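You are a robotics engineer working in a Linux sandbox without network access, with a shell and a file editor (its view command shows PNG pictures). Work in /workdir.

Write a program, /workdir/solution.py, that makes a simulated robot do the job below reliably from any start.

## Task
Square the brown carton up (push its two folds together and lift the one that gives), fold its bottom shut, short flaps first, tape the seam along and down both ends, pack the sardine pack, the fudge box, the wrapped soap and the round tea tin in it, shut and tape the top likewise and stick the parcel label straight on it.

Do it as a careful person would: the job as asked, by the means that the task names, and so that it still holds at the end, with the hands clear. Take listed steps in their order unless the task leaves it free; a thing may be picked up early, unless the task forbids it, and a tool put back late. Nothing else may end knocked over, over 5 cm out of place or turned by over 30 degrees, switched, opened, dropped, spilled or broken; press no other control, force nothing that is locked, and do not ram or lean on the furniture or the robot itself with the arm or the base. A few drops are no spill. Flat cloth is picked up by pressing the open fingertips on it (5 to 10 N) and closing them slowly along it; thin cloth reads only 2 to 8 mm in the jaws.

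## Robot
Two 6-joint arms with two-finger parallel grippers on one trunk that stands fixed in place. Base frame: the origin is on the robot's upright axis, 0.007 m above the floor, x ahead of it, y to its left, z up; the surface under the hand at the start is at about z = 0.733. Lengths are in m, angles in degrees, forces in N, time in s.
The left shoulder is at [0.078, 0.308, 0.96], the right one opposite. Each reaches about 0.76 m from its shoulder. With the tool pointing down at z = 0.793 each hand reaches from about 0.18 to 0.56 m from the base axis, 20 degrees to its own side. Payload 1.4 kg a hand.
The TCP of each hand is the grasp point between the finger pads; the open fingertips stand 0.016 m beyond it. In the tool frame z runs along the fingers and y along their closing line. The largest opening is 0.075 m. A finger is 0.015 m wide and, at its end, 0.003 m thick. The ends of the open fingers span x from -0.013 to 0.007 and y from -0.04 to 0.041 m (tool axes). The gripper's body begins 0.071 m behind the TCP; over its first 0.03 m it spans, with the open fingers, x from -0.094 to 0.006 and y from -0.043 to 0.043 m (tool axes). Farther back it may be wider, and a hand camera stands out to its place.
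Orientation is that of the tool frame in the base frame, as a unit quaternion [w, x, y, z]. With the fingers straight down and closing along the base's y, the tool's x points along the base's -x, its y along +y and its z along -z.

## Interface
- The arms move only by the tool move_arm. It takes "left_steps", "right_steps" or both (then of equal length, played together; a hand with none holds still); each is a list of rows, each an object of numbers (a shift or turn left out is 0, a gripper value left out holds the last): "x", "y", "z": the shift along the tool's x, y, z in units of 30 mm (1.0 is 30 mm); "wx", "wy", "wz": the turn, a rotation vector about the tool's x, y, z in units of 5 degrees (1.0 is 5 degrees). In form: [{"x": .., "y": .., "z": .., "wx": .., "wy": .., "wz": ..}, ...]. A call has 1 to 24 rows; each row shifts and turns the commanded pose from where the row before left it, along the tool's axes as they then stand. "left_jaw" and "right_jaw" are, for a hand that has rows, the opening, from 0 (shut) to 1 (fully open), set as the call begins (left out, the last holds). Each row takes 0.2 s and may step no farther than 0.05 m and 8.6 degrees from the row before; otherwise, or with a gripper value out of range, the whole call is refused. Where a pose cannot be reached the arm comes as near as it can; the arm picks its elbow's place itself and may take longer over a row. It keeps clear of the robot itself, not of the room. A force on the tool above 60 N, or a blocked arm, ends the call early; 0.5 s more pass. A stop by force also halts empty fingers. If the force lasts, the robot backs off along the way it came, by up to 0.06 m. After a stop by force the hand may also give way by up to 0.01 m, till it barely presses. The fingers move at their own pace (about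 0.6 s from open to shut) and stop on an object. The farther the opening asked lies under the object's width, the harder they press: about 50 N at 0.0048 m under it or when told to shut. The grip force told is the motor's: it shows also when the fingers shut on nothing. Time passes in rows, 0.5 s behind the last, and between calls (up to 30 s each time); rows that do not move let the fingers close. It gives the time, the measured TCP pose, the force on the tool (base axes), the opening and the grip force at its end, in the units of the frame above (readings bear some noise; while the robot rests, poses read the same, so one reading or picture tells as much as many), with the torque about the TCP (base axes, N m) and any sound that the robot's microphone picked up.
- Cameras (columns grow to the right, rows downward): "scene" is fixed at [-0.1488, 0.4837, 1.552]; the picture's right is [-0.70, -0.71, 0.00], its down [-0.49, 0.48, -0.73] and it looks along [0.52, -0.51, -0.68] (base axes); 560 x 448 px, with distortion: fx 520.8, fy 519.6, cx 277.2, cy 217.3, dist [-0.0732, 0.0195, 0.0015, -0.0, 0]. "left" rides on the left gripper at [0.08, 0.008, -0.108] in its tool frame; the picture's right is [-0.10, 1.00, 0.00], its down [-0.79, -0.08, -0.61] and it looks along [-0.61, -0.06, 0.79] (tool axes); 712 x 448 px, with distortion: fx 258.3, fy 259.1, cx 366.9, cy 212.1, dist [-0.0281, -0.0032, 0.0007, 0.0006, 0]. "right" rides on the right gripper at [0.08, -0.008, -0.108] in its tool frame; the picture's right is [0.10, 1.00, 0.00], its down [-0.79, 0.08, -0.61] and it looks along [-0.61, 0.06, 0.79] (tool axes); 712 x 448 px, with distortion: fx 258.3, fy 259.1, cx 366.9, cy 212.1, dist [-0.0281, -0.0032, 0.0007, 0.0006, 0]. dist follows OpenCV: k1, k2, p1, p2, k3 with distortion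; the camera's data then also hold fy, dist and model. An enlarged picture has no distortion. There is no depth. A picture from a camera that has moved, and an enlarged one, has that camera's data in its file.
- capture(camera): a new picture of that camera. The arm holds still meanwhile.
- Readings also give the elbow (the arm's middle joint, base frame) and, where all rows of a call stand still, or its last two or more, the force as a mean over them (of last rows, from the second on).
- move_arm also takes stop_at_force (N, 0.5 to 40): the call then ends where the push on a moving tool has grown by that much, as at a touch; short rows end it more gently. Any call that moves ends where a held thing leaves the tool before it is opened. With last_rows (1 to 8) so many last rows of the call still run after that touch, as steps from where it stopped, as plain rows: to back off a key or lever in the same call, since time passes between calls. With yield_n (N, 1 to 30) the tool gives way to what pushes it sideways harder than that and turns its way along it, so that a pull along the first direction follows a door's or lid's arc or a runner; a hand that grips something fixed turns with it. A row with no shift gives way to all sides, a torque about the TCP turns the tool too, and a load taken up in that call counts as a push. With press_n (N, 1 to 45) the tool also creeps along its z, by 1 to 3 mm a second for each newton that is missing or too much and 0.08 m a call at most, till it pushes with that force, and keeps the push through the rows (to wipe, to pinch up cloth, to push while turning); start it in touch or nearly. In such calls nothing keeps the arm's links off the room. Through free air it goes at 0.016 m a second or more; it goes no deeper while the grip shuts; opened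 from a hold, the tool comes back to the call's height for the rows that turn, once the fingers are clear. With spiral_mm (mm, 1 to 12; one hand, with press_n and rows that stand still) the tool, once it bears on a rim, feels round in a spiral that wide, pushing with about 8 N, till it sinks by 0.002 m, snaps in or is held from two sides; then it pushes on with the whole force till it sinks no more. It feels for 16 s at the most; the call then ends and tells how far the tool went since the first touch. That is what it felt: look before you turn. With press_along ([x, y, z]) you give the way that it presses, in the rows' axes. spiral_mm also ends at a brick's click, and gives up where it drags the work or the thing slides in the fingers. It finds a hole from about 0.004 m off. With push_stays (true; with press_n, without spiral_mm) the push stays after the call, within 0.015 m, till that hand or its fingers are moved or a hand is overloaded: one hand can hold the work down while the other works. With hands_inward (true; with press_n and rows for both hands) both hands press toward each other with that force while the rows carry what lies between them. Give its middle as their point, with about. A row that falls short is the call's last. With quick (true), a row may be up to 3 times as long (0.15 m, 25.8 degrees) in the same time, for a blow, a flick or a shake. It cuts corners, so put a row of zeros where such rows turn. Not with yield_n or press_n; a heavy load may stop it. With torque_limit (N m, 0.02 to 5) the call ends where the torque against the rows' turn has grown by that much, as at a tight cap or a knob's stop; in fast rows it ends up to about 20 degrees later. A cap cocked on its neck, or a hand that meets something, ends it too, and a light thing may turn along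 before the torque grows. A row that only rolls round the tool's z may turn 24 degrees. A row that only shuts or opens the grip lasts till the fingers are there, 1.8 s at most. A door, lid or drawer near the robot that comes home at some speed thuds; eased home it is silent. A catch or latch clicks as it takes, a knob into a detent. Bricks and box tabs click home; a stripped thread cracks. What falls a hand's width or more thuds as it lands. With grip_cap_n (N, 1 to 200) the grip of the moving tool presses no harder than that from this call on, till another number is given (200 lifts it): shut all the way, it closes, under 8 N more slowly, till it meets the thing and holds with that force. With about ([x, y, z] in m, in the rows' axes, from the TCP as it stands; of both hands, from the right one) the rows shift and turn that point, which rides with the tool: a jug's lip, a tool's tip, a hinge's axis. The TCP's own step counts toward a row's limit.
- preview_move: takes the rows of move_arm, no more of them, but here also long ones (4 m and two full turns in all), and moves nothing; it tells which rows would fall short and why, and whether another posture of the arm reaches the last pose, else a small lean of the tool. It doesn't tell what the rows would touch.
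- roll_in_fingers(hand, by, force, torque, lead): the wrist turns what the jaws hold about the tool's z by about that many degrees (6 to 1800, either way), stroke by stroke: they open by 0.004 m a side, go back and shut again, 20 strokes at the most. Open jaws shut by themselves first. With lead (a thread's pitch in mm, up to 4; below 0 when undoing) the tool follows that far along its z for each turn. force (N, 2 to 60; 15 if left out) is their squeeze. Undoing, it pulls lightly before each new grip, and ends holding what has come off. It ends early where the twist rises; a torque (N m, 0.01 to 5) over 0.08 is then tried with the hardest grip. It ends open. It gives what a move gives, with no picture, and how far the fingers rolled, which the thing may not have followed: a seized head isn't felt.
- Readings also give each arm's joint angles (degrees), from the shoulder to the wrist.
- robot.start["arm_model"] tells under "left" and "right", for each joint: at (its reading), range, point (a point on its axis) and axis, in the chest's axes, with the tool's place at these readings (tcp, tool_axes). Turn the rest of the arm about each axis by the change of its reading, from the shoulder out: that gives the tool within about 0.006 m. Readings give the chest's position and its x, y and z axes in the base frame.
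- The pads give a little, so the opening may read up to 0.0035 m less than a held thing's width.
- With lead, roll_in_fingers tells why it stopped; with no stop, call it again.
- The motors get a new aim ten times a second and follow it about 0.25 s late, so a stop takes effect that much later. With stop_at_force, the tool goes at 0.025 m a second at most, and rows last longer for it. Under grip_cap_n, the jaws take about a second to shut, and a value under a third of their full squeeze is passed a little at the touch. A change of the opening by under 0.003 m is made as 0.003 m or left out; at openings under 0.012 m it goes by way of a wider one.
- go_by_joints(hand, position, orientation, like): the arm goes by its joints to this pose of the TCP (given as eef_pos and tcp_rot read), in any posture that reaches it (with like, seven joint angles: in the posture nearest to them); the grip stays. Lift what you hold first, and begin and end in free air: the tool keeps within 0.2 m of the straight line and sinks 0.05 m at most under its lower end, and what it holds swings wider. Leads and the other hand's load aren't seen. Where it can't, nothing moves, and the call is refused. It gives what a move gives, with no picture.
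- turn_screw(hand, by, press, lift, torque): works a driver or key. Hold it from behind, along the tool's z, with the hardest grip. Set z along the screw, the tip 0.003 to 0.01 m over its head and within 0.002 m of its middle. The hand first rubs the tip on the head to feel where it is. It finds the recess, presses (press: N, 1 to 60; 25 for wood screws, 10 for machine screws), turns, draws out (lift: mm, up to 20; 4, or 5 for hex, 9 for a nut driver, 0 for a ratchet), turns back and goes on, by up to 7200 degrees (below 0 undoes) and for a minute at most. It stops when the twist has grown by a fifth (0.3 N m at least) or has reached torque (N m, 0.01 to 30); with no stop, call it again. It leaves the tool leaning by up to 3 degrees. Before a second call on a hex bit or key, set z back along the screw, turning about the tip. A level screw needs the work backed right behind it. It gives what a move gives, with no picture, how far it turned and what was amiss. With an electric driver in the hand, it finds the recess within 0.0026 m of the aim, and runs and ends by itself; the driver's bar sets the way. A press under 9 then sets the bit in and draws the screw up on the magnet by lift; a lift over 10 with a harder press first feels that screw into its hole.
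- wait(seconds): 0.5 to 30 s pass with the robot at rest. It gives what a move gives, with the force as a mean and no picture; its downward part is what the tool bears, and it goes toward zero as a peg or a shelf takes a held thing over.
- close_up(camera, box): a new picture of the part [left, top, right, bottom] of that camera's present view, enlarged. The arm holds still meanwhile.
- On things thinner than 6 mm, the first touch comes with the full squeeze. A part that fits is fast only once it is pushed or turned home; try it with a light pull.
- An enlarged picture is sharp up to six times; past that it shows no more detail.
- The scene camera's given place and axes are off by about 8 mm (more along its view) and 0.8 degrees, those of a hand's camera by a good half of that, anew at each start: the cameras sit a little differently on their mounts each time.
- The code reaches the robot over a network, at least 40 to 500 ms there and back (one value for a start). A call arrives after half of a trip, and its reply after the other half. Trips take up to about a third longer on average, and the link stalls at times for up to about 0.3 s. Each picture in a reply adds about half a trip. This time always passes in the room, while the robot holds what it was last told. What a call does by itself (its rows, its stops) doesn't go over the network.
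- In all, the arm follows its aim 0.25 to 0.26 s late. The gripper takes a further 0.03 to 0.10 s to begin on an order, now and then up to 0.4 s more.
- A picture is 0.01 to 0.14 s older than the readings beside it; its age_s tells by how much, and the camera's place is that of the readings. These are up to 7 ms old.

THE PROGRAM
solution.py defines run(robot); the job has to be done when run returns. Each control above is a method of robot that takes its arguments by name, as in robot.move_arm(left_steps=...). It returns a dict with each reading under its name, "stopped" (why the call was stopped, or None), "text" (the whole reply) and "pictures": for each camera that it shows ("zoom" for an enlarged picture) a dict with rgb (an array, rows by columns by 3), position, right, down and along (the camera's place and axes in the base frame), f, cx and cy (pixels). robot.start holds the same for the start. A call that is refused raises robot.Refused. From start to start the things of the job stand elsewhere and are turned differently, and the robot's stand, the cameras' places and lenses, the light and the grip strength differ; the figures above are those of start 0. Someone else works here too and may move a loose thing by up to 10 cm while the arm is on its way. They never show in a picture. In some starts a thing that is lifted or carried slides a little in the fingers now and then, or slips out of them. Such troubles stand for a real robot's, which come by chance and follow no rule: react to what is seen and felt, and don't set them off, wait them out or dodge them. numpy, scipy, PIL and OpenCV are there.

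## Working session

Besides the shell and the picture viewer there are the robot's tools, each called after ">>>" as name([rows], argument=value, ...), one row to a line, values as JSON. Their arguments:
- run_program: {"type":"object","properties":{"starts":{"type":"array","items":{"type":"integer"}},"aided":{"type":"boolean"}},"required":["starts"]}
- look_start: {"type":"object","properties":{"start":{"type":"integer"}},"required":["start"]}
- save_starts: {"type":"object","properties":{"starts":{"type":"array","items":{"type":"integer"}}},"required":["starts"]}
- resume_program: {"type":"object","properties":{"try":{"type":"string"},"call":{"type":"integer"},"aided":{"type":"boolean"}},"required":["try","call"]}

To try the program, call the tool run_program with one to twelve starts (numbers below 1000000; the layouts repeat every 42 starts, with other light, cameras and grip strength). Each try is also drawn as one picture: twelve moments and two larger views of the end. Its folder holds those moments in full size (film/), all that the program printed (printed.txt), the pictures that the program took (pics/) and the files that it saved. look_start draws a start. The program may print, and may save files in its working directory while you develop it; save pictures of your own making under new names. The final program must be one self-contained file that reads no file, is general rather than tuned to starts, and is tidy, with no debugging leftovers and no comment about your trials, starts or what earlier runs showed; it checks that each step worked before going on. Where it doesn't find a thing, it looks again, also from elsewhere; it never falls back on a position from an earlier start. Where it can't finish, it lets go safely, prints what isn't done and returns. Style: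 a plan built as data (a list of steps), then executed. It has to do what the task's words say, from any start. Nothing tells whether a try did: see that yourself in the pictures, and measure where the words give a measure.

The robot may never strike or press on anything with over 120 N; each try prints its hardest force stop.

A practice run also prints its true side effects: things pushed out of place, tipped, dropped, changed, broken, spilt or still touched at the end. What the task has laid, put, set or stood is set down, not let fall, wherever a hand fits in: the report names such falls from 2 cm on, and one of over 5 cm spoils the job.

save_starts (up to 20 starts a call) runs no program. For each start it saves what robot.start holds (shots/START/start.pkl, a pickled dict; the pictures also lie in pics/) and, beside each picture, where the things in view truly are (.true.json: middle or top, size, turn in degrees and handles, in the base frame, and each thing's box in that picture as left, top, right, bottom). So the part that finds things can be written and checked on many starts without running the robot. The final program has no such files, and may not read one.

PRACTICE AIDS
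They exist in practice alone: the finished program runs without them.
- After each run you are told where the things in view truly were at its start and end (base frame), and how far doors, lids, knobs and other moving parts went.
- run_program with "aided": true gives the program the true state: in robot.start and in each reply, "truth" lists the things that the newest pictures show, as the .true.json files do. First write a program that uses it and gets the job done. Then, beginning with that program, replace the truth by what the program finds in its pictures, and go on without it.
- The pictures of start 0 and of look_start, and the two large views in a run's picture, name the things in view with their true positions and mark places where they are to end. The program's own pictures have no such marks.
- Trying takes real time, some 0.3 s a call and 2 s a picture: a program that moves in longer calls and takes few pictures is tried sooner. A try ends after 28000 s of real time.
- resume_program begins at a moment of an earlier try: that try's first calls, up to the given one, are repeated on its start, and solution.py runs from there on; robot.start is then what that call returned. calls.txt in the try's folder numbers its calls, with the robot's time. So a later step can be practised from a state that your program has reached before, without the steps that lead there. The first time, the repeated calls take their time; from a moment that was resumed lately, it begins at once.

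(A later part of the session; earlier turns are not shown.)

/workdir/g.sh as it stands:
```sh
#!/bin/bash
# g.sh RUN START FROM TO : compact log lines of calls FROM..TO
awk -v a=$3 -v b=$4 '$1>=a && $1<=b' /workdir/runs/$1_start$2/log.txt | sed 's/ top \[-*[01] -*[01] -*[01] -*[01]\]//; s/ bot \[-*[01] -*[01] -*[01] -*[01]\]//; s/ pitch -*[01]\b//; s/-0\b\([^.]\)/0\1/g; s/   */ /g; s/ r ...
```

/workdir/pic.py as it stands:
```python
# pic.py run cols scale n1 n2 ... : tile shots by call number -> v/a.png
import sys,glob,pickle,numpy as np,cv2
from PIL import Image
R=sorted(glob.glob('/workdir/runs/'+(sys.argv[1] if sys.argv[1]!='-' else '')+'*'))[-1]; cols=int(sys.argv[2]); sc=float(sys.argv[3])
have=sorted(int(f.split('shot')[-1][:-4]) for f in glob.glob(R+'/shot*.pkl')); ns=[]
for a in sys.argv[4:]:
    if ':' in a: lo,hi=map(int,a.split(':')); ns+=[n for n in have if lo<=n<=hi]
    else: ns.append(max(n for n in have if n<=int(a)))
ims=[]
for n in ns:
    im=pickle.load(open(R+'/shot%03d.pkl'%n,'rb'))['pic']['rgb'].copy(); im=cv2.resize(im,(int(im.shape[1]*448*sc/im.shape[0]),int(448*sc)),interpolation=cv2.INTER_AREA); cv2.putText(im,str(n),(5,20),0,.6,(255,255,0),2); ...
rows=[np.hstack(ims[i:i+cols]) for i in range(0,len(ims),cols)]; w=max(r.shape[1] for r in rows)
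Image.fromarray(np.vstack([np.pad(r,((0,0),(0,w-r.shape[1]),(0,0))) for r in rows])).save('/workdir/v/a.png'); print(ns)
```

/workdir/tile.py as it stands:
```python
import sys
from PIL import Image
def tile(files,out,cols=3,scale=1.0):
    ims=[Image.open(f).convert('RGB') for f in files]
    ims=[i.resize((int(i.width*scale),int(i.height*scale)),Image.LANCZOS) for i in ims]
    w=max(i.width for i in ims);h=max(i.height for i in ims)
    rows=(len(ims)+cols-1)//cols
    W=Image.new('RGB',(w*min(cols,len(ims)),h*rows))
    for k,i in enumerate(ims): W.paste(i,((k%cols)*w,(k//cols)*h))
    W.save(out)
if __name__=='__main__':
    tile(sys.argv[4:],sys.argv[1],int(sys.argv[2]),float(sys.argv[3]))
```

```bash
cd /workdir && cat p/former.py
```

```text
from mover import *

# ---------------------------------------------------------------- forming the carton

# The corners of the shut fingers' tip, and the ways in which the fingers' edges run from them.
TIP_CORNERS, FINGER_EDGES = grid((0.0075, -0.0075), (-0.003, 0.003), [0]), grid((0, -1), (-0.29, 0.29), [-1])
PINCH, LOOSE, ASTRIDE, CARTON_WEIGHT = 0.05, 0.018, 0.046, 1.4

# The corner's angle in the flat carton and when the newly opened one is let go, and how far it springs back from where it was bent.
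FLAT, SPRUNG, SPRING = 2, 60, 44.5

# Where both arms reach all round the flat carton: x, y and the heading of its length.
OPENING_SPOT = np.array([0.43, -0.24, 80])

# The same for the standing carton, whose best heading depends on the work.
WORK_SPOT, FOLDING, TAPING = np.array([0.41, -0.2]), 116, 128


def sheared(carton, corner, share=0.5):
    """The carton with another corner angle; it stays in place this share of the way from its front wall to its back wall."""
    other = bent(carton, {"corner": corner})
    shift = carton_plates(carton)["back"].pose[:3, 3] - carton_plates(other)["back"].pose[:3, 3]
    return other._replace(pose=pose(share * shift) @ other.pose)


def tipped(carton):
    """The lying carton, with its bottom end raised."""
    edge = apply(carton.pose, [0, -(WIDTH + CARD) / 2, HEIGHT / 2 + FLAP])
    return carton._replace(pose=pose(edge, rot(carton.pose[:3, 0], 25)) @ pose(-edge) @ carton.pose)


def astride(corner):
    """The opening of jaws astride a fold with this angle."""
    return ASTRIDE * np.interp(corner, (55, 90, 105), (0.62, 1, 1.2))


def slant(turns, outward):
    """By how many degrees the shut fingers' foremost edge leans outward from upright."""
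    edges = turns @ FINGER_EDGES.T
    return np.degrees(np.arctan2(outward @ edges, Z @ edges)).min(-1)


def tip_on(point, turns, *normals):
    """Tool poses whose shut fingertips touch, at the point, the faces with these normals."""
    return tip_at(point + sum((np.abs(n @ turns) @ [0.008, 0.003, 0])[..., None] * n for n in normals), turns)


class Former(Mover):
    """Opens the flat carton, stands it up and squares it."""

    def fold_push(self, side, carton, angles, other=None, but=()):
        """The way of a hand's shut tips at its fold, from above the table through these corner angles.

        Only a push on the very crease opens the carton, so the tips are so turned that, stood on the table, their foremost corner is level with it."""
        G = ground(carton.pose, self.table)
        out = SIGN[side] * G[:3, 0]
        creases = [[-0.12, 0, CARD] - rot(Y, a) @ X * (0.17 if a < 80 else 0.145) if side == "right" else [0.12, 0, CARD] for a in (FLAT, *angles)]
        skew, tilt, roll = grid(range(-70, 71, 10), range(20, 57, 4), range(0, 360, 15)).T
        turns = rot(Z, heading(-out) + skew) @ rot(Y, 180 - tilt) @ rot(Z, roll)
        ends = TIP_CORNERS @ np.swapaxes(turns, 1, 2)
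        behind, heights = (v - v.min(1, keepdims=True) for v in (ends @ out, ends[..., 2]))
        miss = np.where(behind < 0.001, np.abs(heights - creases[0][2]), 0).max(1)
        prefer = (miss / 0.001) ** 2 + (skew / 60) ** 2 + ((tilt - 38) / 20) ** 2 + np.maximum(0, 1 - slant(turns, out) / 8) ** 2
        n, along = grid(np.flatnonzero(prefer < 2.5), (0, -0.018, 0.018, -0.033, 0.033)).T
        turns, ends, behind, prefer = (v[n.astype(int)] for v in (turns, ends, behind, prefer))
        poses = [tip_at(apply(G, crease + along[:, None] * Y) - ends[np.arange(len(n)), behind.argmin(1)], turns) for crease in creases[1:]]
        poses = [pose(0.02 * out + 0.04 * Z) @ poses[0], pose(0.008 * out) @ poses[0]] + poses
        stages = [Stage(P, 0, self.solids("carton", *but), moved(pose(-0.012 * out), shape("carton", bent(carton, {"corner": a}))), other=other)
                  for P, a in zip(poses, [angles[0], angles[0], *angles])]
        Q = self.arms[side].inverse(poses[2])[0]
        stages.append(Stage(pose(0.02 * Z) @ self.arms[side].forward(Q + self.give(side, Q, -30 * out)), 0, ()))
        return self.choose(side, stages, prefer + (along / 0.04) ** 2)

    def fold_pushes(self, carton, angles, but=()):
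        left = self.fold_push("left", carton, angles, None, but)
        return [left, self.fold_push("right", carton, angles, self.arms["left"].inverse(left.poses[2])[0], but)]

    def straddle(self, carton, angles, other=None, but=()):
        """The way of the right hand onto the raised fold and through these corner angles, with a fingertip on each wall beside it."""
        G, stages = ground(carton.pose, self.table), []
        apart = ANY_TURN[:, :, 1] * np.sign(ANY_TURN[:, 2, 1:2])
        inward, up = (ASTRIDE * apart @ G[:3, ::2]).T
        upper = np.outer(inward, X) + 0.008 * np.abs(ANY_TURN[:, :, 0] @ G[:3, :3]) * [-1, 0, 1]
        for a in angles:
            plates = carton_plates(bent(carton, {"corner": a}))
            top = apply(inv(G), corners([plates["back"]]))
            poses = tip_at(apply(G, [top[:, 0].min(), 0, top[:, 2].max()] + upper) - astride(a) / 2 * apart, ANY_TURN)
            stages.append(Stage(poses, astride(a), self.solids("carton", *but), moved(G @ pose([0.008, 0, -0.004]) @ inv(G), plates.values()), other=other))
        stages.insert(0, stages[0]._replace(poses=pose(0.025 * Z - 0.035 * G[:3, 0]) @ stages[0].poses, opening=ASTRIDE))
        return self.choose("right", stages, (np.maximum(0, 0.032 - upper[:, 0]) / 0.008) ** 2 + (np.maximum(0, 0.028 - up) / 0.008) ** 2)

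    def feel_table(self, choices):
        """Ease the tips onto the table under their second poses. Gives their poses, raised or lowered so that those just touch it."""
        goals = {c.side: tip_on(np.r_[apply(c.poses[1], TIP)[:2], self.table], c.poses[1][:3, :3], Z) for c in choices}
        self.creep({side: pose(0.012 * Z) @ goal for side, goal in goals.items()}, tries=1, speed=0.07)
        self.move(goals, GENTLY, push={side: -4 * Z for side in goals})
        log("   table felt", [(mm(self.lag(side)), self.effort(side).round()) for side in goals])  #D
        if min(self.lag(side)[2] for side in goals) < -0.009:
            raise Failed("a fingertip met something above the table")
        return {c.side: pose((self.point(c.side)[2] + 0.001 - apply(c.poses[1], TIP)[2]) * Z) @ c.poses for c in choices}

    def opening_cost(self, carton):
        """How hard the flat carton is to open and take where it lies, were the goods out of the way."""
        left, right = self.fold_pushes(carton, (FLAT, 25, 60, 88), GOODS)
        holding = self.straddle(carton, (25, 60, 100), but=GOODS)
        tube, others = bent(carton, {"corner": 94}), [self.arms["right"].inverse(holding.poses[-1])[0]] * 2
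        return max(left.cost, right.cost, holding.cost, self.pinch_for("left", ("back", "bottom"), [tube, tipped(tube)], others, (0, -12, -24)).cost)

    def nudge_plan(self, carton, trouble):
        """The push on an edge that brings the flat carton nearest to where it is easily opened, if any does."""
        G, slab = ground(carton.pose, self.table) @ pose(-0.085 * X), np.array([0.206, 0.1355, 0.004])
        edge, along, aside, length = grid((0, 90, 180, 270), np.linspace(-0.88, 0.88, 7), (-11, 0, 11), (0.03, 0.06, 0.095)).T
        normals = rot(Z, edge) @ X
        points, ways = (normals + along[:, None] * np.cross(Z, normals)) * slab * [1, 1, 0], -rot(Z, edge + aside) @ X
        lever = np.cross(points, ways)[:, 2]
        twist = np.c_[ways, np.outer(lever / 0.12 ** 2, Z)] * (length / (1 + (lever / 0.12) ** 2))[:, None]
        places = [G @ nudge(share * twist) for share in (0, 0.25, 0.5, 0.75, 1)]
        fixed, hands = self.solids("carton", *GOODS), [Solid(pose([0.245 * s, 0, 0.045]), (0.03, 0.02, 0.02)) for s in (1, -1)]

        def badness(P):
            yaw = np.degrees(np.arctan2(P[:, 1, 0], P[:, 0, 0]))
            return (((np.c_[P[:, :2, 3], yaw] - OPENING_SPOT) / [0.07, 0.12, 16]) ** 2).sum(1) + self.crowding(P, hands, fixed, 0.03, 9) / 5

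        def squeeze(P):
            return self.crowding(P, [Solid(pose(0.01 * Z), slab)], self.solids("carton"), 0.015, 0.06)

        loss = badness(places[-1]) - badness(G[None]) + np.maximum(0, np.max([squeeze(P) for P in places[2::2]], 0) - squeeze(G[None])) + 3 * length

        def plan(n):
            out, choices = G[:3, :3] @ normals[n], []
            poses = [tip_on(apply(P[n], points[n] + 0.002 * Z), ANY_TURN, out, Z) for P in places]
            poses = [pose(0.014 * out + 0.045 * Z) @ poses[0], pose(0.012 * out) @ poses[0]] + poses
            for side in SIDES:
                J = self.arms[side].jacobian(self.arms[side].inverse(poses[4])[0], TIP)
                sinking = (J[:, 2] * (-out @ J) / STIFFNESS).sum(1) / (J[:, 2] ** 2 / STIFFNESS).sum(1)
                prefer = np.maximum(0, sinking) ** 2 + np.minimum(0, slant(ANY_TURN, out) / 25) ** 2 + 2 + 2 * ANY_TURN[:, 2, 2]
                choices.append(self.choose(side, [Stage(P, 0, self.solids("carton")) for P in poses], prefer))
            choice = cheapest(choices)
            after = carton._replace(pose=places[-1][n] @ inv(G) @ carton.pose)
            return (choice.cost + min(self.opening_cost(after), 6)) / 3 if choice.cost < FAIR else 99, (choice, out, after)

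        cost, made = cheapest_of(loss, plan, 60)
        log("   nudge", badness(G[None]), cost, made[0].side, made[0].cost, mm(made[2].pose[:2, 3]), heading(made[2].pose[:3, 0]))  #D
        return made if cost < min(trouble, 6) / 3 + 0.5 * (trouble > FAIR) else None

    def lay_handy(self, attempt):
        """Push the flat carton by its edges to where both hands can get at it, and move the goods that are in the way."""
        if abs(self.carton.pose[2, 2]) > 0.7:
            return
        standing = resting(bent(self.carton, {"corner": 90})._replace(pose=self.carton.pose @ turn(X, 90)), self.table)
        places, cost = self.work_spots([standing], but=GOODS)
        work = Solid(places[cost.argmin()] @ standing.pose, (LENGTH / 2 + 0.065, WIDTH / 2 + 0.04, 0.3))
        self.make_room(work, Solid(ground(self.carton.pose, self.table) @ pose(-0.085 * X), (0.3, 0.1, 0.3)))
        for pushes in range(9 * (angle(self.carton, "corner") < 14)):
            trouble = self.opening_cost(self.watch())
            log("   opening cost", trouble)  #D
            plan = pushes < 8 and trouble > (1.8 if pushes else 2.5) and self.nudge_plan(self.carton, trouble)
            if not plan:
                break
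            choice, out, after = plan
            self.make_way(choice)
            self.come_to([choice])
            way = self.feel_table([choice])[choice.side]
            for goal in way[1:]:
                self.creep({choice.side: goal}, 0.002, 2, 5, {choice.side: [out, np.cross(Z, out)]}, speed=0.05)
                log("     push", mm(self.point(choice.side)[2] - self.table), mm(self.lag(choice.side)), self.effort(choice.side).round())  #D
                if np.linalg.norm(self.effort(choice.side)) > 9:
                    break
            self.move({choice.side: pose(0.01 * out + 0.05 * Z) @ self.hand(choice.side)})
            self.things["carton"] = after
            self.step_back(choice.side)
        G, hand = ground(self.carton.pose, self.table), np.vstack(hand_parts(0))
        low = carry(inv(G) @ self.fold_push("left", self.carton, (FLAT, 88), but=GOODS).poses[1], hand)
        low = low[low[:, 2] - hand[:, 3] < 0.06]
        if self.fold_push("left", self.carton, (FLAT, 88)).cost > 2:
            self.make_room(Solid(G @ pose((low.min(0) + low.max(0)) / 2), np.ptp(low, axis=0) / 2 + [0.04, 0.04, 0.3]), work)

    def push_folds(self, goals, span, force, corner, speed=0.07, rest=0, **options):
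        """Move the hands on, while the right one pushes along its wall and the left one holds against that."""
        along = force * (math.cos(math.radians(corner)) * span - math.sin(math.radians(corner)) * Z)
        self.move(goals, speed, rest, push={"left": -max(along @ span, 0) * span - min(2, 0.4 * force) * Z, "right": along}, **options)
        self.things["carton"] = bent(self.carton, {"corner": corner})

    def leave_fold(self, span):
        """Draw the left tip out from under its fold."""
        self.move({"left": pose([0.012 * span + 0.001 * Z, 0.028 * span + 0.006 * Z, 0.028 * span + 0.05 * Z]) @ self.hand("left")}, 0.05)

    def seat_tips(self, choices):
        """Stand the right tip on the table, and push the carton up to it with the left one. Gives the hands' ways from there, and the way between them."""
        ways = self.feel_table(choices)
        span = unit((self.point("left") - self.point("right")) * [1, 1, 0])
        ways["right"] = pose((self.point("right") - apply(ways["right"][2], TIP)) * [1, 1, 0]) @ ways["right"]
        self.move({"right": ways["right"][2]}, GENTLY, 2, push={"right": -3 * Z})
        stop = ((apply(ways["right"][2], TIP) - apply(choices[1].poses[2], TIP)) @ span - 0.006) * span
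        self.move({"left": pose(0.012 * Z) @ ways["left"][1]}, 0.06)
        self.creep({"left": pose(0.0015 * Z) @ ways["left"][1]}, 0.0015, speed=0.04)
        self.creep({"left": pose(stop + 0.001 * Z) @ ways["left"][2]}, 0.002, 3, 3, {"left": np.cross(Z, span)}, speed=GENTLY)
        ways["left"] = pose((self.point("left") - apply(ways["left"][2], TIP)) * [1, 1, 0]) @ ways["left"]
        self.move({"left": ways["left"][2]}, GENTLY, 2, push={"left": -3 * Z - 2 * span})
        return ways, span

    def break_open(self, carton, attempt):
        """Push the carton's folds together, lift the right one till the creases yield, and let it sink back as far as it will."""
        angles = (FLAT, 12, 25, 40, 60, 75, 88, 100)
        choices = self.fold_pushes(carton, angles)
        log("   folds", why(*choices))  #D
        self.come_to(choices, most=2 * FAIR)
        self.check_still(carton, 0.006)
        ways, span = self.seat_tips(choices)

        def goals(n):
            return {side: way[n] for side, way in ways.items()}

        most = 17 + 3 * attempt
        forces = np.interp(angles, (FLAT, 12, 25, 40, 75, 90), (0.7 * most, most, 15, 10, 5, 1.5))
        self.push_folds(goals(2), span, 0.3 * most, 20, GENTLY, 3)
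        for n, force in enumerate(forces, 2):
            corner = angles[n - 2]
            self.push_folds(goals(n), span, force, corner, 0.07 if n > 2 else GENTLY, 3 * (n == 2))
            apart = np.linalg.norm(self.point("left") - self.point("right")) + 0.0007 * np.linalg.norm(self.effort("right")) - 0.008
            peek("truth", (n, force, mm(apart), [(mm(apply(inv(ground(carton.pose, self.table)), self.point(k))), self.effort(k).round()) for k in SIDES]))  #D
            if apart > 0.406 if corner > 35 else apart < abs(0.24 + 0.17 * np.exp(1j * math.radians(corner))) - 0.014:
                break
        else:
            self.wait(8)
        self.push_folds(goals(n), span, 1.5, corner, rest=2)
        away = pose([0.03 * Z - 0.02 * span, 0.09 * Z - 0.03 * span]) @ ways["right"][2]
        self.move({"right": np.r_[pose(-0.02 * Z) @ ways["right"][n:3:-1], away]}, 0.07)
        self.leave_fold(span)
        self.step_back("right")
        if angle(self.watch(*[bent(carton, {"corner": a}) for a in (25, 42, 4)]), "corner") < 14:
            raise Failed("the carton did not open")

    def raise_walls(self, carton):
        """Lift the fold that has given till the walls stand upright. The right hand stays on it, and holds the carton down."""
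        corner = angle(carton, "corner")
        angles = [corner] + [a for a in (40, 58, 75, 90) if a > corner + 5] + [103, 95]
        left = self.fold_push("left", carton, (corner, 95))
        right = self.straddle(carton, angles, self.arms["left"].inverse(left.poses[2])[0])
        log("   astride", why(left, right))  #D
        self.come_to([left, right], (0, ASTRIDE), 2 * FAIR)
        self.check_still(carton, 0.008)
        span, anchor = ground(carton.pose, 0)[:3, 0], pose(0.001 * Z) @ self.feel_table([left])["left"][2]
        self.creep({"left": anchor, "right": right.poses[1]}, 0.004, 2, 3, {"left": [X, Y]}, speed=0.04)
        for corner, goal in zip(angles, right.poses[1:]):
            self.push_folds({"left": anchor, "right": goal}, span, 2.5 + 1.5 * (corner == 95), min(corner, 85), jaws={"right": astride(corner)})
            self.shoot("scene") if corner > 70 else None  #D
            peek("truth", (corner, [(mm(self.lag(k)), self.effort(k).round()) for k in SIDES])) if corner > 70 else None  #D
            if corner > 100:
                self.wait(5)
        self.leave_fold(span)

    def pinch_for(self, side, hinge, cartons, others=(), skews=(0,), slip_out=False):
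        """The best way for a hand to pinch a flap and take the carton through these states.

        It may come in askew to the flap, and it may leave by slipping out backwards, with the jaws just loose."""
        lean, flip, off, skew = grid(range(-70, 71, 10), (0, 180), np.linspace(-1, 1, 7), skews).T
        plates = [carton_plates(carton) for carton in cartons]
        flaps = [P.pop(hinge) for P in plates]
        at, turns = np.outer(off * (flaps[0].half[0] - (0.02 if slip_out else 0.035)), X) + (FLAP / 2 - 0.018) * Z, rot(Y, 180 + lean) @ rot(Z, flip)
        entry, held, out = pose(at, rot(X, skew) @ turns), pose(at, turns), pose(0.055 * Z - 0.015 * turns[:, :, 2])
        solids, rests = self.solids("carton"), [list(P.values()) for P in plates]
        stages = [Stage(flaps[0].pose @ out @ entry, PINCH, solids + rests[0] + flaps[:1]), Stage(flaps[0].pose @ entry, PINCH, solids, rests[0])]
        stages += [Stage(flap.pose @ held, CARD, solids, rest) for flap, rest in zip(flaps[1:], rests[1:])]
        leaving = (held @ pose(-0.075 * Z), LOOSE) if slip_out else (out @ held, PINCH)
        stages.append(Stage(flaps[-1].pose @ leaving[0], leaving[1], solids + rests[-1] + flaps[-1:] * slip_out))
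        stages[:len(others)] = [stage._replace(other=q) for stage, q in zip(stages, others)]
        return self.choose(side, stages, 0.5 * off ** 2 + (lean / 80) ** 2 + (skew / 30) ** 2)

    def work_spots(self, cartons, yaw=FOLDING, step=0.02, yaws=None, but=()):
        """Moves for the standing carton in these states, and what each costs for lack of room and of reach. The first leaves it in place."""
        B = sheared(cartons[0], 90).pose
        steps = np.r_[[[*(B[:2, 3] - WORK_SPOT), heading(B[:3, 0])]], grid(*[np.arange(-4, 5) * step] * 2, yaws or yaw + np.arange(-3, 4) * 200 * step)]
        places = pose(np.c_[WORK_SPOT + steps[:, :2], np.zeros(len(steps))], rot(Z, wrap(steps[:, 2] - steps[0, 2], 180))) @ pose(-B[:3, 3] * [1, 1, 0])
        unhandy = ((steps[:, :2] / 0.045) ** 2).sum(1) + np.minimum((wrap(steps[:, 2] - yaw, 180) / 6) ** 2, 4)
        return places, np.max([self.crowding(places, shape("carton", c), self.solids("carton", *but), 0.045, 0.03) for c in cartons], 0) + unhandy * min(1, 0.02 / step) ** 2

    def pinch(self, carton, choices):
        self.come_to(choices, (PINCH, PINCH))
        self.check_still(carton)
        self.creep({c.side: c.poses[1] for c in choices}, 0.004, 2, 5)
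        for c in choices:
            if not 0.0012 < self.grip(c.side, 0) < 0.0065:
                raise Failed("the jaws missed the flap")

    def take_through(self, cartons, choices, numbers):
        """Take the pinched carton through those of its states."""
        for n in numbers:
            self.things["carton"], landing = cartons[n], n == len(cartons) - 1
            for c in choices:
                middle = apply(inv(c.poses[n + 1]), sheared(cartons[n], 90).pose[:3, 3]) if len(choices) == 1 else TIP
                self.load[c.side] = Load(weight=0 if landing else CARTON_WEIGHT / len(choices), middle=middle)
            self.move({c.side: c.poses[n + 1] for c in choices}, 0.035 if landing else 0.1)
            self.shoot("scene")  #D
            peek("truth", (mm(cartons[n].pose[:3, 3] - self.table * Z), cartons[n].form[0], [(mm(self.opening(c.side)), mm(self.lag(c.side))) for c in choices]))  #D
            if min(self.opening(c.side) for c in choices) < 0.001:
                raise Failed("the flap slipped out of the jaws")

    def let_go(self, choices):
        for c in choices:
            self.grip(c.side, PINCH)
        self.move({c.side: c.poses[-1] for c in choices})
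        self.step_back(*[c.side for c in choices])

    def open_up(self, attempt):
        """Open the flat carton. While the right hand holds it so, the left one takes a bottom flap and stands it on its top flaps."""
        if abs(self.watch().pose[2, 2]) > 0.7:
            return
        if angle(self.carton, "corner") < 14:
            self.break_open(self.carton, attempt)
        self.raise_walls(self.carton)
        self.step_back("left")
        carton = self.watch(*[bent(self.carton, {"corner": a}) for a in (94, 60, 30)], free=["left"])
        if not 70 < angle(carton, "corner") < 115:
            raise Failed("the walls did not stay upright")
        B = carton.pose
        standing = resting(carton._replace(pose=B @ turn(X, 90)), self.table)
        places, cost = self.work_spots([sheared(standing, SPRUNG, 1)], FOLDING, 0.04, range(58, 150, 15))

        def plan(n):
            way = [resting(carton._replace(pose=P), self.table + 0.05) for P in blend(tipped(carton).pose, places[n] @ standing.pose, np.array([0.3, 0.65, 1]))]
            way = [sheared(c, a, 1) for c, a in zip(way, (70, 65, SPRUNG))]
            cartons = [carton, sheared(tipped(carton), 76, 1), *way, resting(way[-1], self.table)]
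            choice = self.pinch_for("left", ("back", "bottom"), cartons, [self.joints("right")] * 2, (0, -12, -24))
            return choice.cost + sum(self.crowding(pose()[None], shape("carton", c), self.solids("carton"), 0.02, 1)[0] for c in way[:2]), (cartons, [choice])

        cost, (cartons, choices) = cheapest_of(cost + np.random.default_rng(attempt).uniform(0, 0.7, len(cost)), plan, 60)
        log("   stand", cost, why(*choices), mm(cartons[-1].pose[:2, 3]), heading(cartons[-1].pose[:3, 0]))  #D
        self.pinch(carton, choices)
        self.ease("right")
        self.move({"right": pose(0.04 * Z - 0.04 * B[:3, 0]) @ self.hand("right")}, jaws={"right": ASTRIDE + 0.012})
        self.lookout("right", cartons[-1].pose[:3, 3], 0.48, 0.34)
        self.take_through(cartons, choices, range(1, 6))
        self.let_go(choices)
        self.watch(*[sheared(self.carton, a, 1) for a in (SPRUNG, 50, 85)])

    def shear_to(self, corner, carton, holds):
        """Work the hands, which hold walls of the carton in this state, till it shows that corner. Gives the corner that it shows."""
        aim, planned = angle(carton, "corner"), carton_plates(carton)
        for left in range(4)[::-1]:
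            seen = angle(self.watch(carton, free=()), "corner")
            if abs(seen - corner) < 1 or not left:
                return seen
            aim += np.clip(corner - seen, -6, 6)
            wanted = carton_plates(sheared(carton, aim))
            self.move({side: wanted[wall].pose @ inv(planned[wall].pose) @ hand for side, wall, hand in holds}, GENTLY)

    def square(self, attempt):
        """With a flap in each hand, lean the walls the other way till the creases yield, and set the carton down square."""
        carton = self.watch()
        way = np.sign(90 - angle(carton, "corner"))
        states = [sheared(carton, a) for a in (90, 90 + way * (SPRING + 2), 90)]
        places, cost = self.work_spots(states[:2])
        if abs(angle(carton, "corner") - 90) < 2 and cost[0] < cost.min() + 1.5:
            return

        def plan(n):
            cartons = [carton, carton] + [c._replace(pose=places[n] @ c.pose) for c in states + states[:1]]
            cartons[1:-1], found = [resting(c, self.table + 0.015) for c in cartons[1:-1]], []
            for first in LONG:
                left = self.pinch_for("left", (first, "bottom"), cartons)
                for second in sorted(set(WALLS) - {first}) if left.cost < DOABLE else ["left"]:
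                    right = self.pinch_for("right", (second, "bottom"), cartons, self.arms["left"].inverse(left.poses)[0])
                    found.append((left.cost + right.cost + 1.5 * (second in SHORT), (cartons, (first, second), [left, right])))
            return cheapest(found)

        cost, (cartons, walls, choices) = cheapest_of(cost + np.random.default_rng(attempt).uniform(0, 0.5, len(cost)), plan, 4)
        log("   true", walls, why(*choices), mm(cartons[-1].pose[:2, 3]), heading(cartons[-1].pose[:3, 0]))  #D
        self.pinch(carton, choices)
        self.take_through(cartons, choices, (1, 2, 3))
        self.shear_to(90 + way * SPRING, cartons[3], [(c.side, wall, c.poses[4]) for c, wall in zip(choices, walls)])
        self.wait(15)
        self.take_through(cartons, choices, (4, 5))
        self.shear_to(90, cartons[5], [(c.side, wall, c.poses[6]) for c, wall in zip(choices, walls)])
        self.let_go(choices)
        if abs(angle(self.watch(), "corner") - 90.5) > 2.5 + 0.7 * attempt:
            raise Failed("the carton did not stay square")
```

```bash
cd /workdir && grep -h "STEP\|FAILED" runs/090_start1/log.txt | cut -c1-200; grep -h "STEP\|FAILED" runs/090_start9/log.txt | cut -c1-200
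```

```text
44 STEP 1 calibrate | sim 96 wall 122 cpu 26
106 STEP 2 lay_handy | sim 244 wall 239 cpu 30
191 FAILED open_up the left hand was held up (open_up:333 take_through:293 move:180 play:167)
238 STEP 2 lay_handy | sim 506 wall 476 cpu 43
244 FAILED open_up the left hand lacks reach or room (open_up:311 raise_walls:241 come_to:171)
287 STEP 2 lay_handy | sim 584 wall 537 cpu 49
293 FAILED open_up the left hand lacks reach or room (open_up:311 raise_walls:241 come_to:171)
310 STEP 2 lay_handy | sim 608 wall 564 cpu 55
316 FAILED open_up the left hand lacks reach or room (open_up:311 raise_walls:241 come_to:171)
45 STEP 1 calibrate | sim 83 wall 112 cpu 26
51 STEP 2 lay_handy | sim 83 wall 129 cpu 28
138 FAILED open_up the left hand was held up (open_up:333 take_through:293 move:180 play:167)
157 STEP 2 lay_handy | sim 262 wall 345 cpu 72
163 STEP 3 open_up | sim 262 wall 352 cpu 74
169 FAILED square the left hand lacks reach or room (square:369 pinch:279 come_to:171)
189 STEP 3 open_up | sim 313 wall 389 cpu 88
195 FAILED square the left hand lacks reach or room (square:369 pinch:279 come_to:171)
216 STEP 3 open_up | sim 349 wall 424 cpu 100
222 FAILED square the left hand lacks reach or room (square:369 pinch:279 come_to:171)
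241 STEP 3 open_up | sim 373 wall 456 cpu 112
247 FAILED square the left hand lacks reach or room (square:369 pinch:279 come_to:171)
```

```bash
cd /workdir && ./g.sh 090 1 160 245 | cut -c1-190; echo; ./g.sh 090 9 108 170 | cut -c1-230; python3 pic.py 090_start1 3 0.9 182 190 194; cp v/a.png v/b.png;  python3 pic.py 090_start9 3 0.9 129 137 141; python3 tile.py v/a.png 1 1 v/b.png v/a.png
```

```text
164 (75 (([0 -1 1] [0 0 0]) ([1 0 2] [0 1 -2]))) TRUE [411 -297 93] yaw 63 roll 87 c 74 bot [-1 0 1 3]
166 (90 (([0 -1 1] [0 0 -1]) ([2 1 2] [1 1 -3]))) TRUE [412 -299 91] yaw 62 roll 90 c 90
168 (103 (([0 -1 0] [0 0 -1]) ([3 -1 2] [1 0 -2]))) TRUE [413 -300 91] yaw 62 roll 90 c 104
171 (95 (([0 -1 1] [0 -1 -2]) ([0 0 3] [-1 0 -4]))) TRUE [414 -300 90] yaw 62 roll 90 c 97
176 see 0.83/0.83 407 [416 -298 90] yaw 63 roll 90 c 97 top [0 0 0 2] ERR [2 1 1] 0
176 stand 2.22 ((l 1)) [389 -161] 133
182 see 0.85/0.85 319 [415 -298 90] yaw 63 roll 90 c 97 top [0 0 0 2] bot [1 0 1 2] ERR [2 1 2] 0.2
190 ([490 -267 142] 76 ((3 [31 -4 42]))) TRUE [519 -210 145] yaw 55 roll 116 pitch 5 c 43 bot [0 -6 1 1]
191 strain left:(155 24) 7
191 lag [62 7 110] [7 1 7]
191 FAILED open_up the left hand was held up (open_up:333 take_through:293 move:180 play:167)
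194 at failure TRUE [480 -169 148] yaw 66 roll 116 pitch 7 c 44 bot [0 -28 1 1]
207 see 0.74/0.74 346 [474 -175 89] yaw 64 roll 91 c 43 top [-1 -1 2 2] bot [2 -12 0 -1] ERR [1 0 0] 0.2 [0 0 0 1 1 1 0 -1 -2]
210 pick sardine ((l 0.2))
214 seen sardine 0.87/0.87 125 [438 80 13] 158 ERR [-2 3 -1] 0.6 [-0.03]
221 gripped sardine 56 55 9
222 lifted 56 9.5
225 held sardine 0.804 118 [1 0 1] [0 0 0] (ERR [0 2 1])
225 put sardine ((l 0.1)) [400 100 755]
230 down 16 [0 1 4] [0 0 2]
231 down 0 [0 1 0] [1 0 -3]
236 seen sardine 0.87/0.87 115 [402 101 13] -135 ERR [0 0 -1] 0.5 [-0.03]
238 STEP 2 lay_handy | sim 506 wall 476 cpu 43
244 see 0.75/0.75 453 [473 -173 90] yaw 63 roll 91 c 43 top [-1 -2 2 2] bot [4 -12 1 0] ERR [1 1 1] -0.3 [0 0 -1 1 2 4 0 0 -1]
244 astride ((left 8.6 margin 35 lack [1.2 1.2 1.2 1.2 0] q [-24 51 9 -18 -25 -69]) (r 0))
244 FAILED open_up the left hand lacks reach or room (open_up:311 raise_walls:241 come_to:171)

109 (90 (([-1 0 0] [0 0 -1]) ([2 3 2] [0 1 -2]))) TRUE [440 -39 89] yaw 82 roll 90 c 91
111 (103 (([-1 0 0] [0 0 -1]) ([4 4 3] [1 1 -2]))) TRUE [440 -39 89] yaw 82 roll 90 c 105
114 (95 (([-1 0 0] [0 0 -2]) ([1 0 4] [0 0 -3]))) TRUE [440 -39 88] yaw 82 roll 90 c 100
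119 see 0.69/0.69 251 [441 -40 88] yaw 82 roll 90 c 99 top [-1 -1 6 -4] bot [0 -1 4 0] ERR [1 -1 0] -0.4 [0 -1 -1 6 -5 0 -1 4 0]
119 stand 5.9 ((left 3.5 margin 7 lack [0.5 0.5 0.4 0.4 0.4 0.4 0.4 0.2] q [-62 10 74 -72 -9 70])) [400 -37] 118
125 see 0.79/0.79 173 [442 -39 89] yaw 82 roll 90 c 98 top [0 0 1 -4] bot [0 0 3 1] ERR [2 -1 1] -0.4 [-1 0 0 1 -5 0 0 3 0]
133 ([502 21 139] 76 ((3 [8 10 -18]))) TRUE [510 -44 142] yaw 67 roll 116 pitch -3 c 87 bot [0 3 0 0]
135 ([476 10 220] 70 ((3 [3 4 -13]))) TRUE [499 -6 199] yaw 82 roll 135 pitch -11 c 69
137 ([440 -12 217] 65 ((3 [4 4 -6]))) TRUE [454 -30 184] yaw 98 roll 157 pitch -15 c 65
138 lag [-14 1 -72] [-1 -2 -5]
138 FAILED open_up the left hand was held up (open_up:333 take_through:293 move:180 play:167)
141 at failure TRUE [483 -2 177] yaw 111 roll 169 pitch -20 c 41
154 see 0.77/0.77 606 [532 -88 133] yaw 72 c 55 top [-2 2 2 1] ERR [1 -1 -3] -0.2 [0 -1 0 2 0 0 0 0 0]
157 STEP 2 lay_handy | sim 262 wall 345 cpu 72
163 see 0.77/0.77 606 [532 -88 133] yaw 72 c 55 top [-2 3 1 1] ERR [1 -1 -3] 0
163 STEP 3 open_up | sim 262 wall 352 cpu 74
169 see 0.77/0.77 606 [533 -88 132] yaw 72 c 55 top [-2 3 0 1] ERR [1 -1 -4] 0 [0 0 2 0 0 0 0 0 0]
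169 true (front left) ((left 12.4 margin 4 lack [1.5 1.5 1.5 1.5 1.4 1.5 1.5 1.6] q [-30 51 -57 68 -67 58]) (right 121 margin -49 lack [2.3 2.4 2.4 2.1 2.5 2.1 2.1 2.1] q [50 67 -76 115 -48 
169 FAILED square the left hand lacks reach or room (square:369 pinch:279 come_to:171)
[176, 188, 194]
[125, 137, 141]
```

View /workdir/v/a.png

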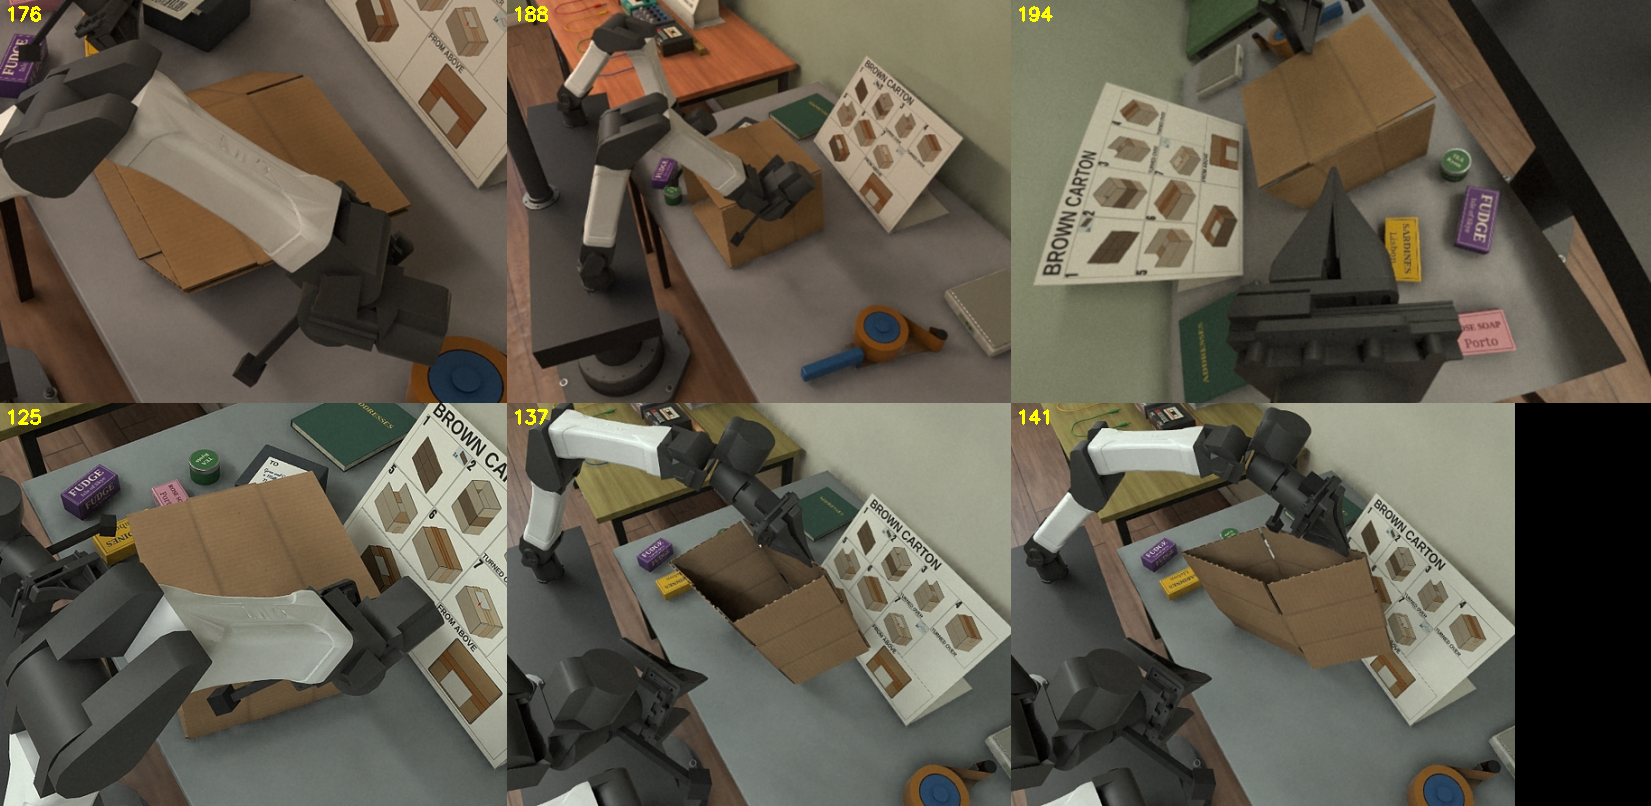

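```bash
cd /workdir && wc -l p/*.py && cat mk.sh && cat p/job.py
```

```text
   137 p/arms.py
   235 p/closer.py
   377 p/former.py
   118 p/geometry.py
   174 p/handler.py
    83 p/harness.py
   113 p/job.py
   128 p/labeller.py
   115 p/models.py
   174 p/mover.py
    86 p/packer.py
   192 p/planner.py
   244 p/rig.py
   250 p/sight.py
   137 p/survey.py
   159 p/taper.py
    19 p/trace_dev.py
   100 p/turner.py
  2841 total
#!/bin/bash
# mk.sh [stop index] [most failures] : write the dev stub as solution.py (modules are frozen in a snapshot so that p/ may be edited during a run)
S=/workdir/snap/$(date +%s); mkdir -p $S; cp /workdir/p/*.py $S
cat > /workdir/solution.py <<F
import os; os.environ['OPENBLAS_NUM_THREADS']='1'
import sys; sys.path.insert(0,'$S')
from job import *
import harness
def run(robot):
    harness.H.stop,harness.H.most=${1:-99},${2:-99}
    j,i=harness.begin(Job,robot)
    try: log('LEFT',[s.what for s in j.carry_out(PLAN)][:1])
    except Exception: log('CRASH',harness.traceback.format_exc()[-900:])
F
from labeller import *

# ---------------------------------------------------------------- the plan


class Job(Labeller):
    """Carries out the steps, and gets over mishaps."""

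    def carefully(self, action, *arguments):
        """Do something that may fail without ending the job."""
        try:
            action(*arguments)
        except Failed as failure:
            print(f"  And {failure}.")
            log("  AND", failure)  #D

    def set_down(self):
        """If the hands carry the carton, lower it onto the table."""
        carriers = [side for side in SIDES if self.load[side].weight and not self.load[side].name]
        if carriers:
            landed = resting(self.carton, self.table)
            down, self.things["carton"] = landed.pose @ inv(self.carton.pose), landed
            self.load.update({side: Load() for side in carriers})
            self.move({side: down @ self.hand(side) for side in carriers}, 0.04, push=self.push)

    def draw_back(self, side):
        """Let go of all but what the hand is meant to carry, and raise it a little."""
        load = self.load[side] = self.load[side]._replace(point=TIP)
        if load.name in SQUEEZE and self.opening(side) < 0.012:
            lying = stances(load.name, self.table)[0]._replace(form=load.thing.form)
            self.things[load.name] = lying._replace(pose=ground(self.hand(side) @ load.thing.pose, 0) @ lying.pose)
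            self.load[side] = Load()
        self.ease(side)
        if not load.name and 0.001 < self.opening(side) < 0.07:
            self.grip(side, max(0.04, self.opening(side) + 0.015))
        self.move({side: self.drawn_back(side, self.hand(side), 0.05)}, 0.08)

    def recover(self):
        """After a mishap: free both hands, take them away, and see how the carton stands."""
        self.carefully(self.set_down)
        for side in sorted(SIDES, key=lambda side: not self.load[side].name):
            self.carefully(self.draw_back, side)
        if self.home:
            for side in SIDES + SIDES[:1]:
                self.carefully(self.step_back, side)
            self.carefully(self.find_carton)

    def put_away(self, side):
        """Set down what the hand still holds."""
        load = self.load[side]
        if load.name == "tape gun":
            self.return_gun(0)
        elif load.name == "label":
            self.lay_label(0)
        elif load.name:
            good = load.thing._replace(pose=ground(self.hand(side), self.table) @ load.grip @ load.thing.pose)
            self.put(side, Errand(load.name, None, None, *self.free_spots(load.name, good)))
        self.step_back(side)

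    def carry_out(self, plan):
        """Gives the steps that could not be done."""
        n, failures = 0, [0] * len(plan)
        n = peek("start") or 0  #D
        while n < len(plan) and max(failures) < TRIES:
            step = plan[n]
            try:
                self.review()
                step.action(self, failures[n], *step.arguments)
                n += 1
                if peek("checkpoint", self, n, step.action.__name__): return []  #D
            except Failed as failure:
                print(f"Could not {step.what}: {failure}.")
                if peek("failed", self, n, step.action.__name__, failure): return []  #D
                failures[n] += 1
                self.recover()
                n -= step.back * (failures[n] < TRIES)
        for side in SIDES if self.home else ():
            self.carefully(self.put_away, side)
        return plan[n:]


# A step is passed over if its result holds already. When it fails, the work goes on so many steps further back.
Step = namedtuple("Step", "what action arguments back", defaults=((), 0))
TRIES = 4

PLAN = [
    Step("find the things", Job.calibrate),
    Step("lay the flat carton handy", Job.lay_handy),
    Step("open the carton and stand it up", Job.open_up, back=1),
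    Step("square the carton", Job.square, back=1),
    Step("crease the short bottom flaps", Job.crease_short),
    Step("fold the short bottom flaps", Job.fold_short, ["bottom"], back=1),
    Step("fold the long bottom flaps", Job.fold_long, ["bottom"], back=1),
    Step("set the carton handy for taping", Job.set_for_taping, ["bottom"]),
    Step("tape the bottom", Job.tape, ["bottom"]),
    Step("put the tape gun back", Job.return_gun),
    Step("turn the carton over", Job.turn_over),
    *[Step(f"pack the {name}", Job.pack, [name]) for name in GOODS],
    Step("set the carton handy for folding", Job.set_handy),
    Step("fold the short top flaps", Job.fold_short, ["top"], back=1),
    Step("fold the long top flaps", Job.fold_long, ["top"], back=2),
    Step("set the carton handy for taping", Job.set_for_taping, ["top"]),
    Step("tape the top", Job.tape, ["top"]),
    Step("put the tape gun back", Job.return_gun),
    Step("take the label", Job.take_label),
    Step("lay the label on the carton", Job.lay_label, back=1),
    Step("press the label down", Job.press_label),
]


def run(robot):
    left = Job(robot).carry_out(PLAN)
    print("Not done: " + "; ".join(step.what for step in left) + "." if left else "The parcel is packed, taped and labelled.")
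```

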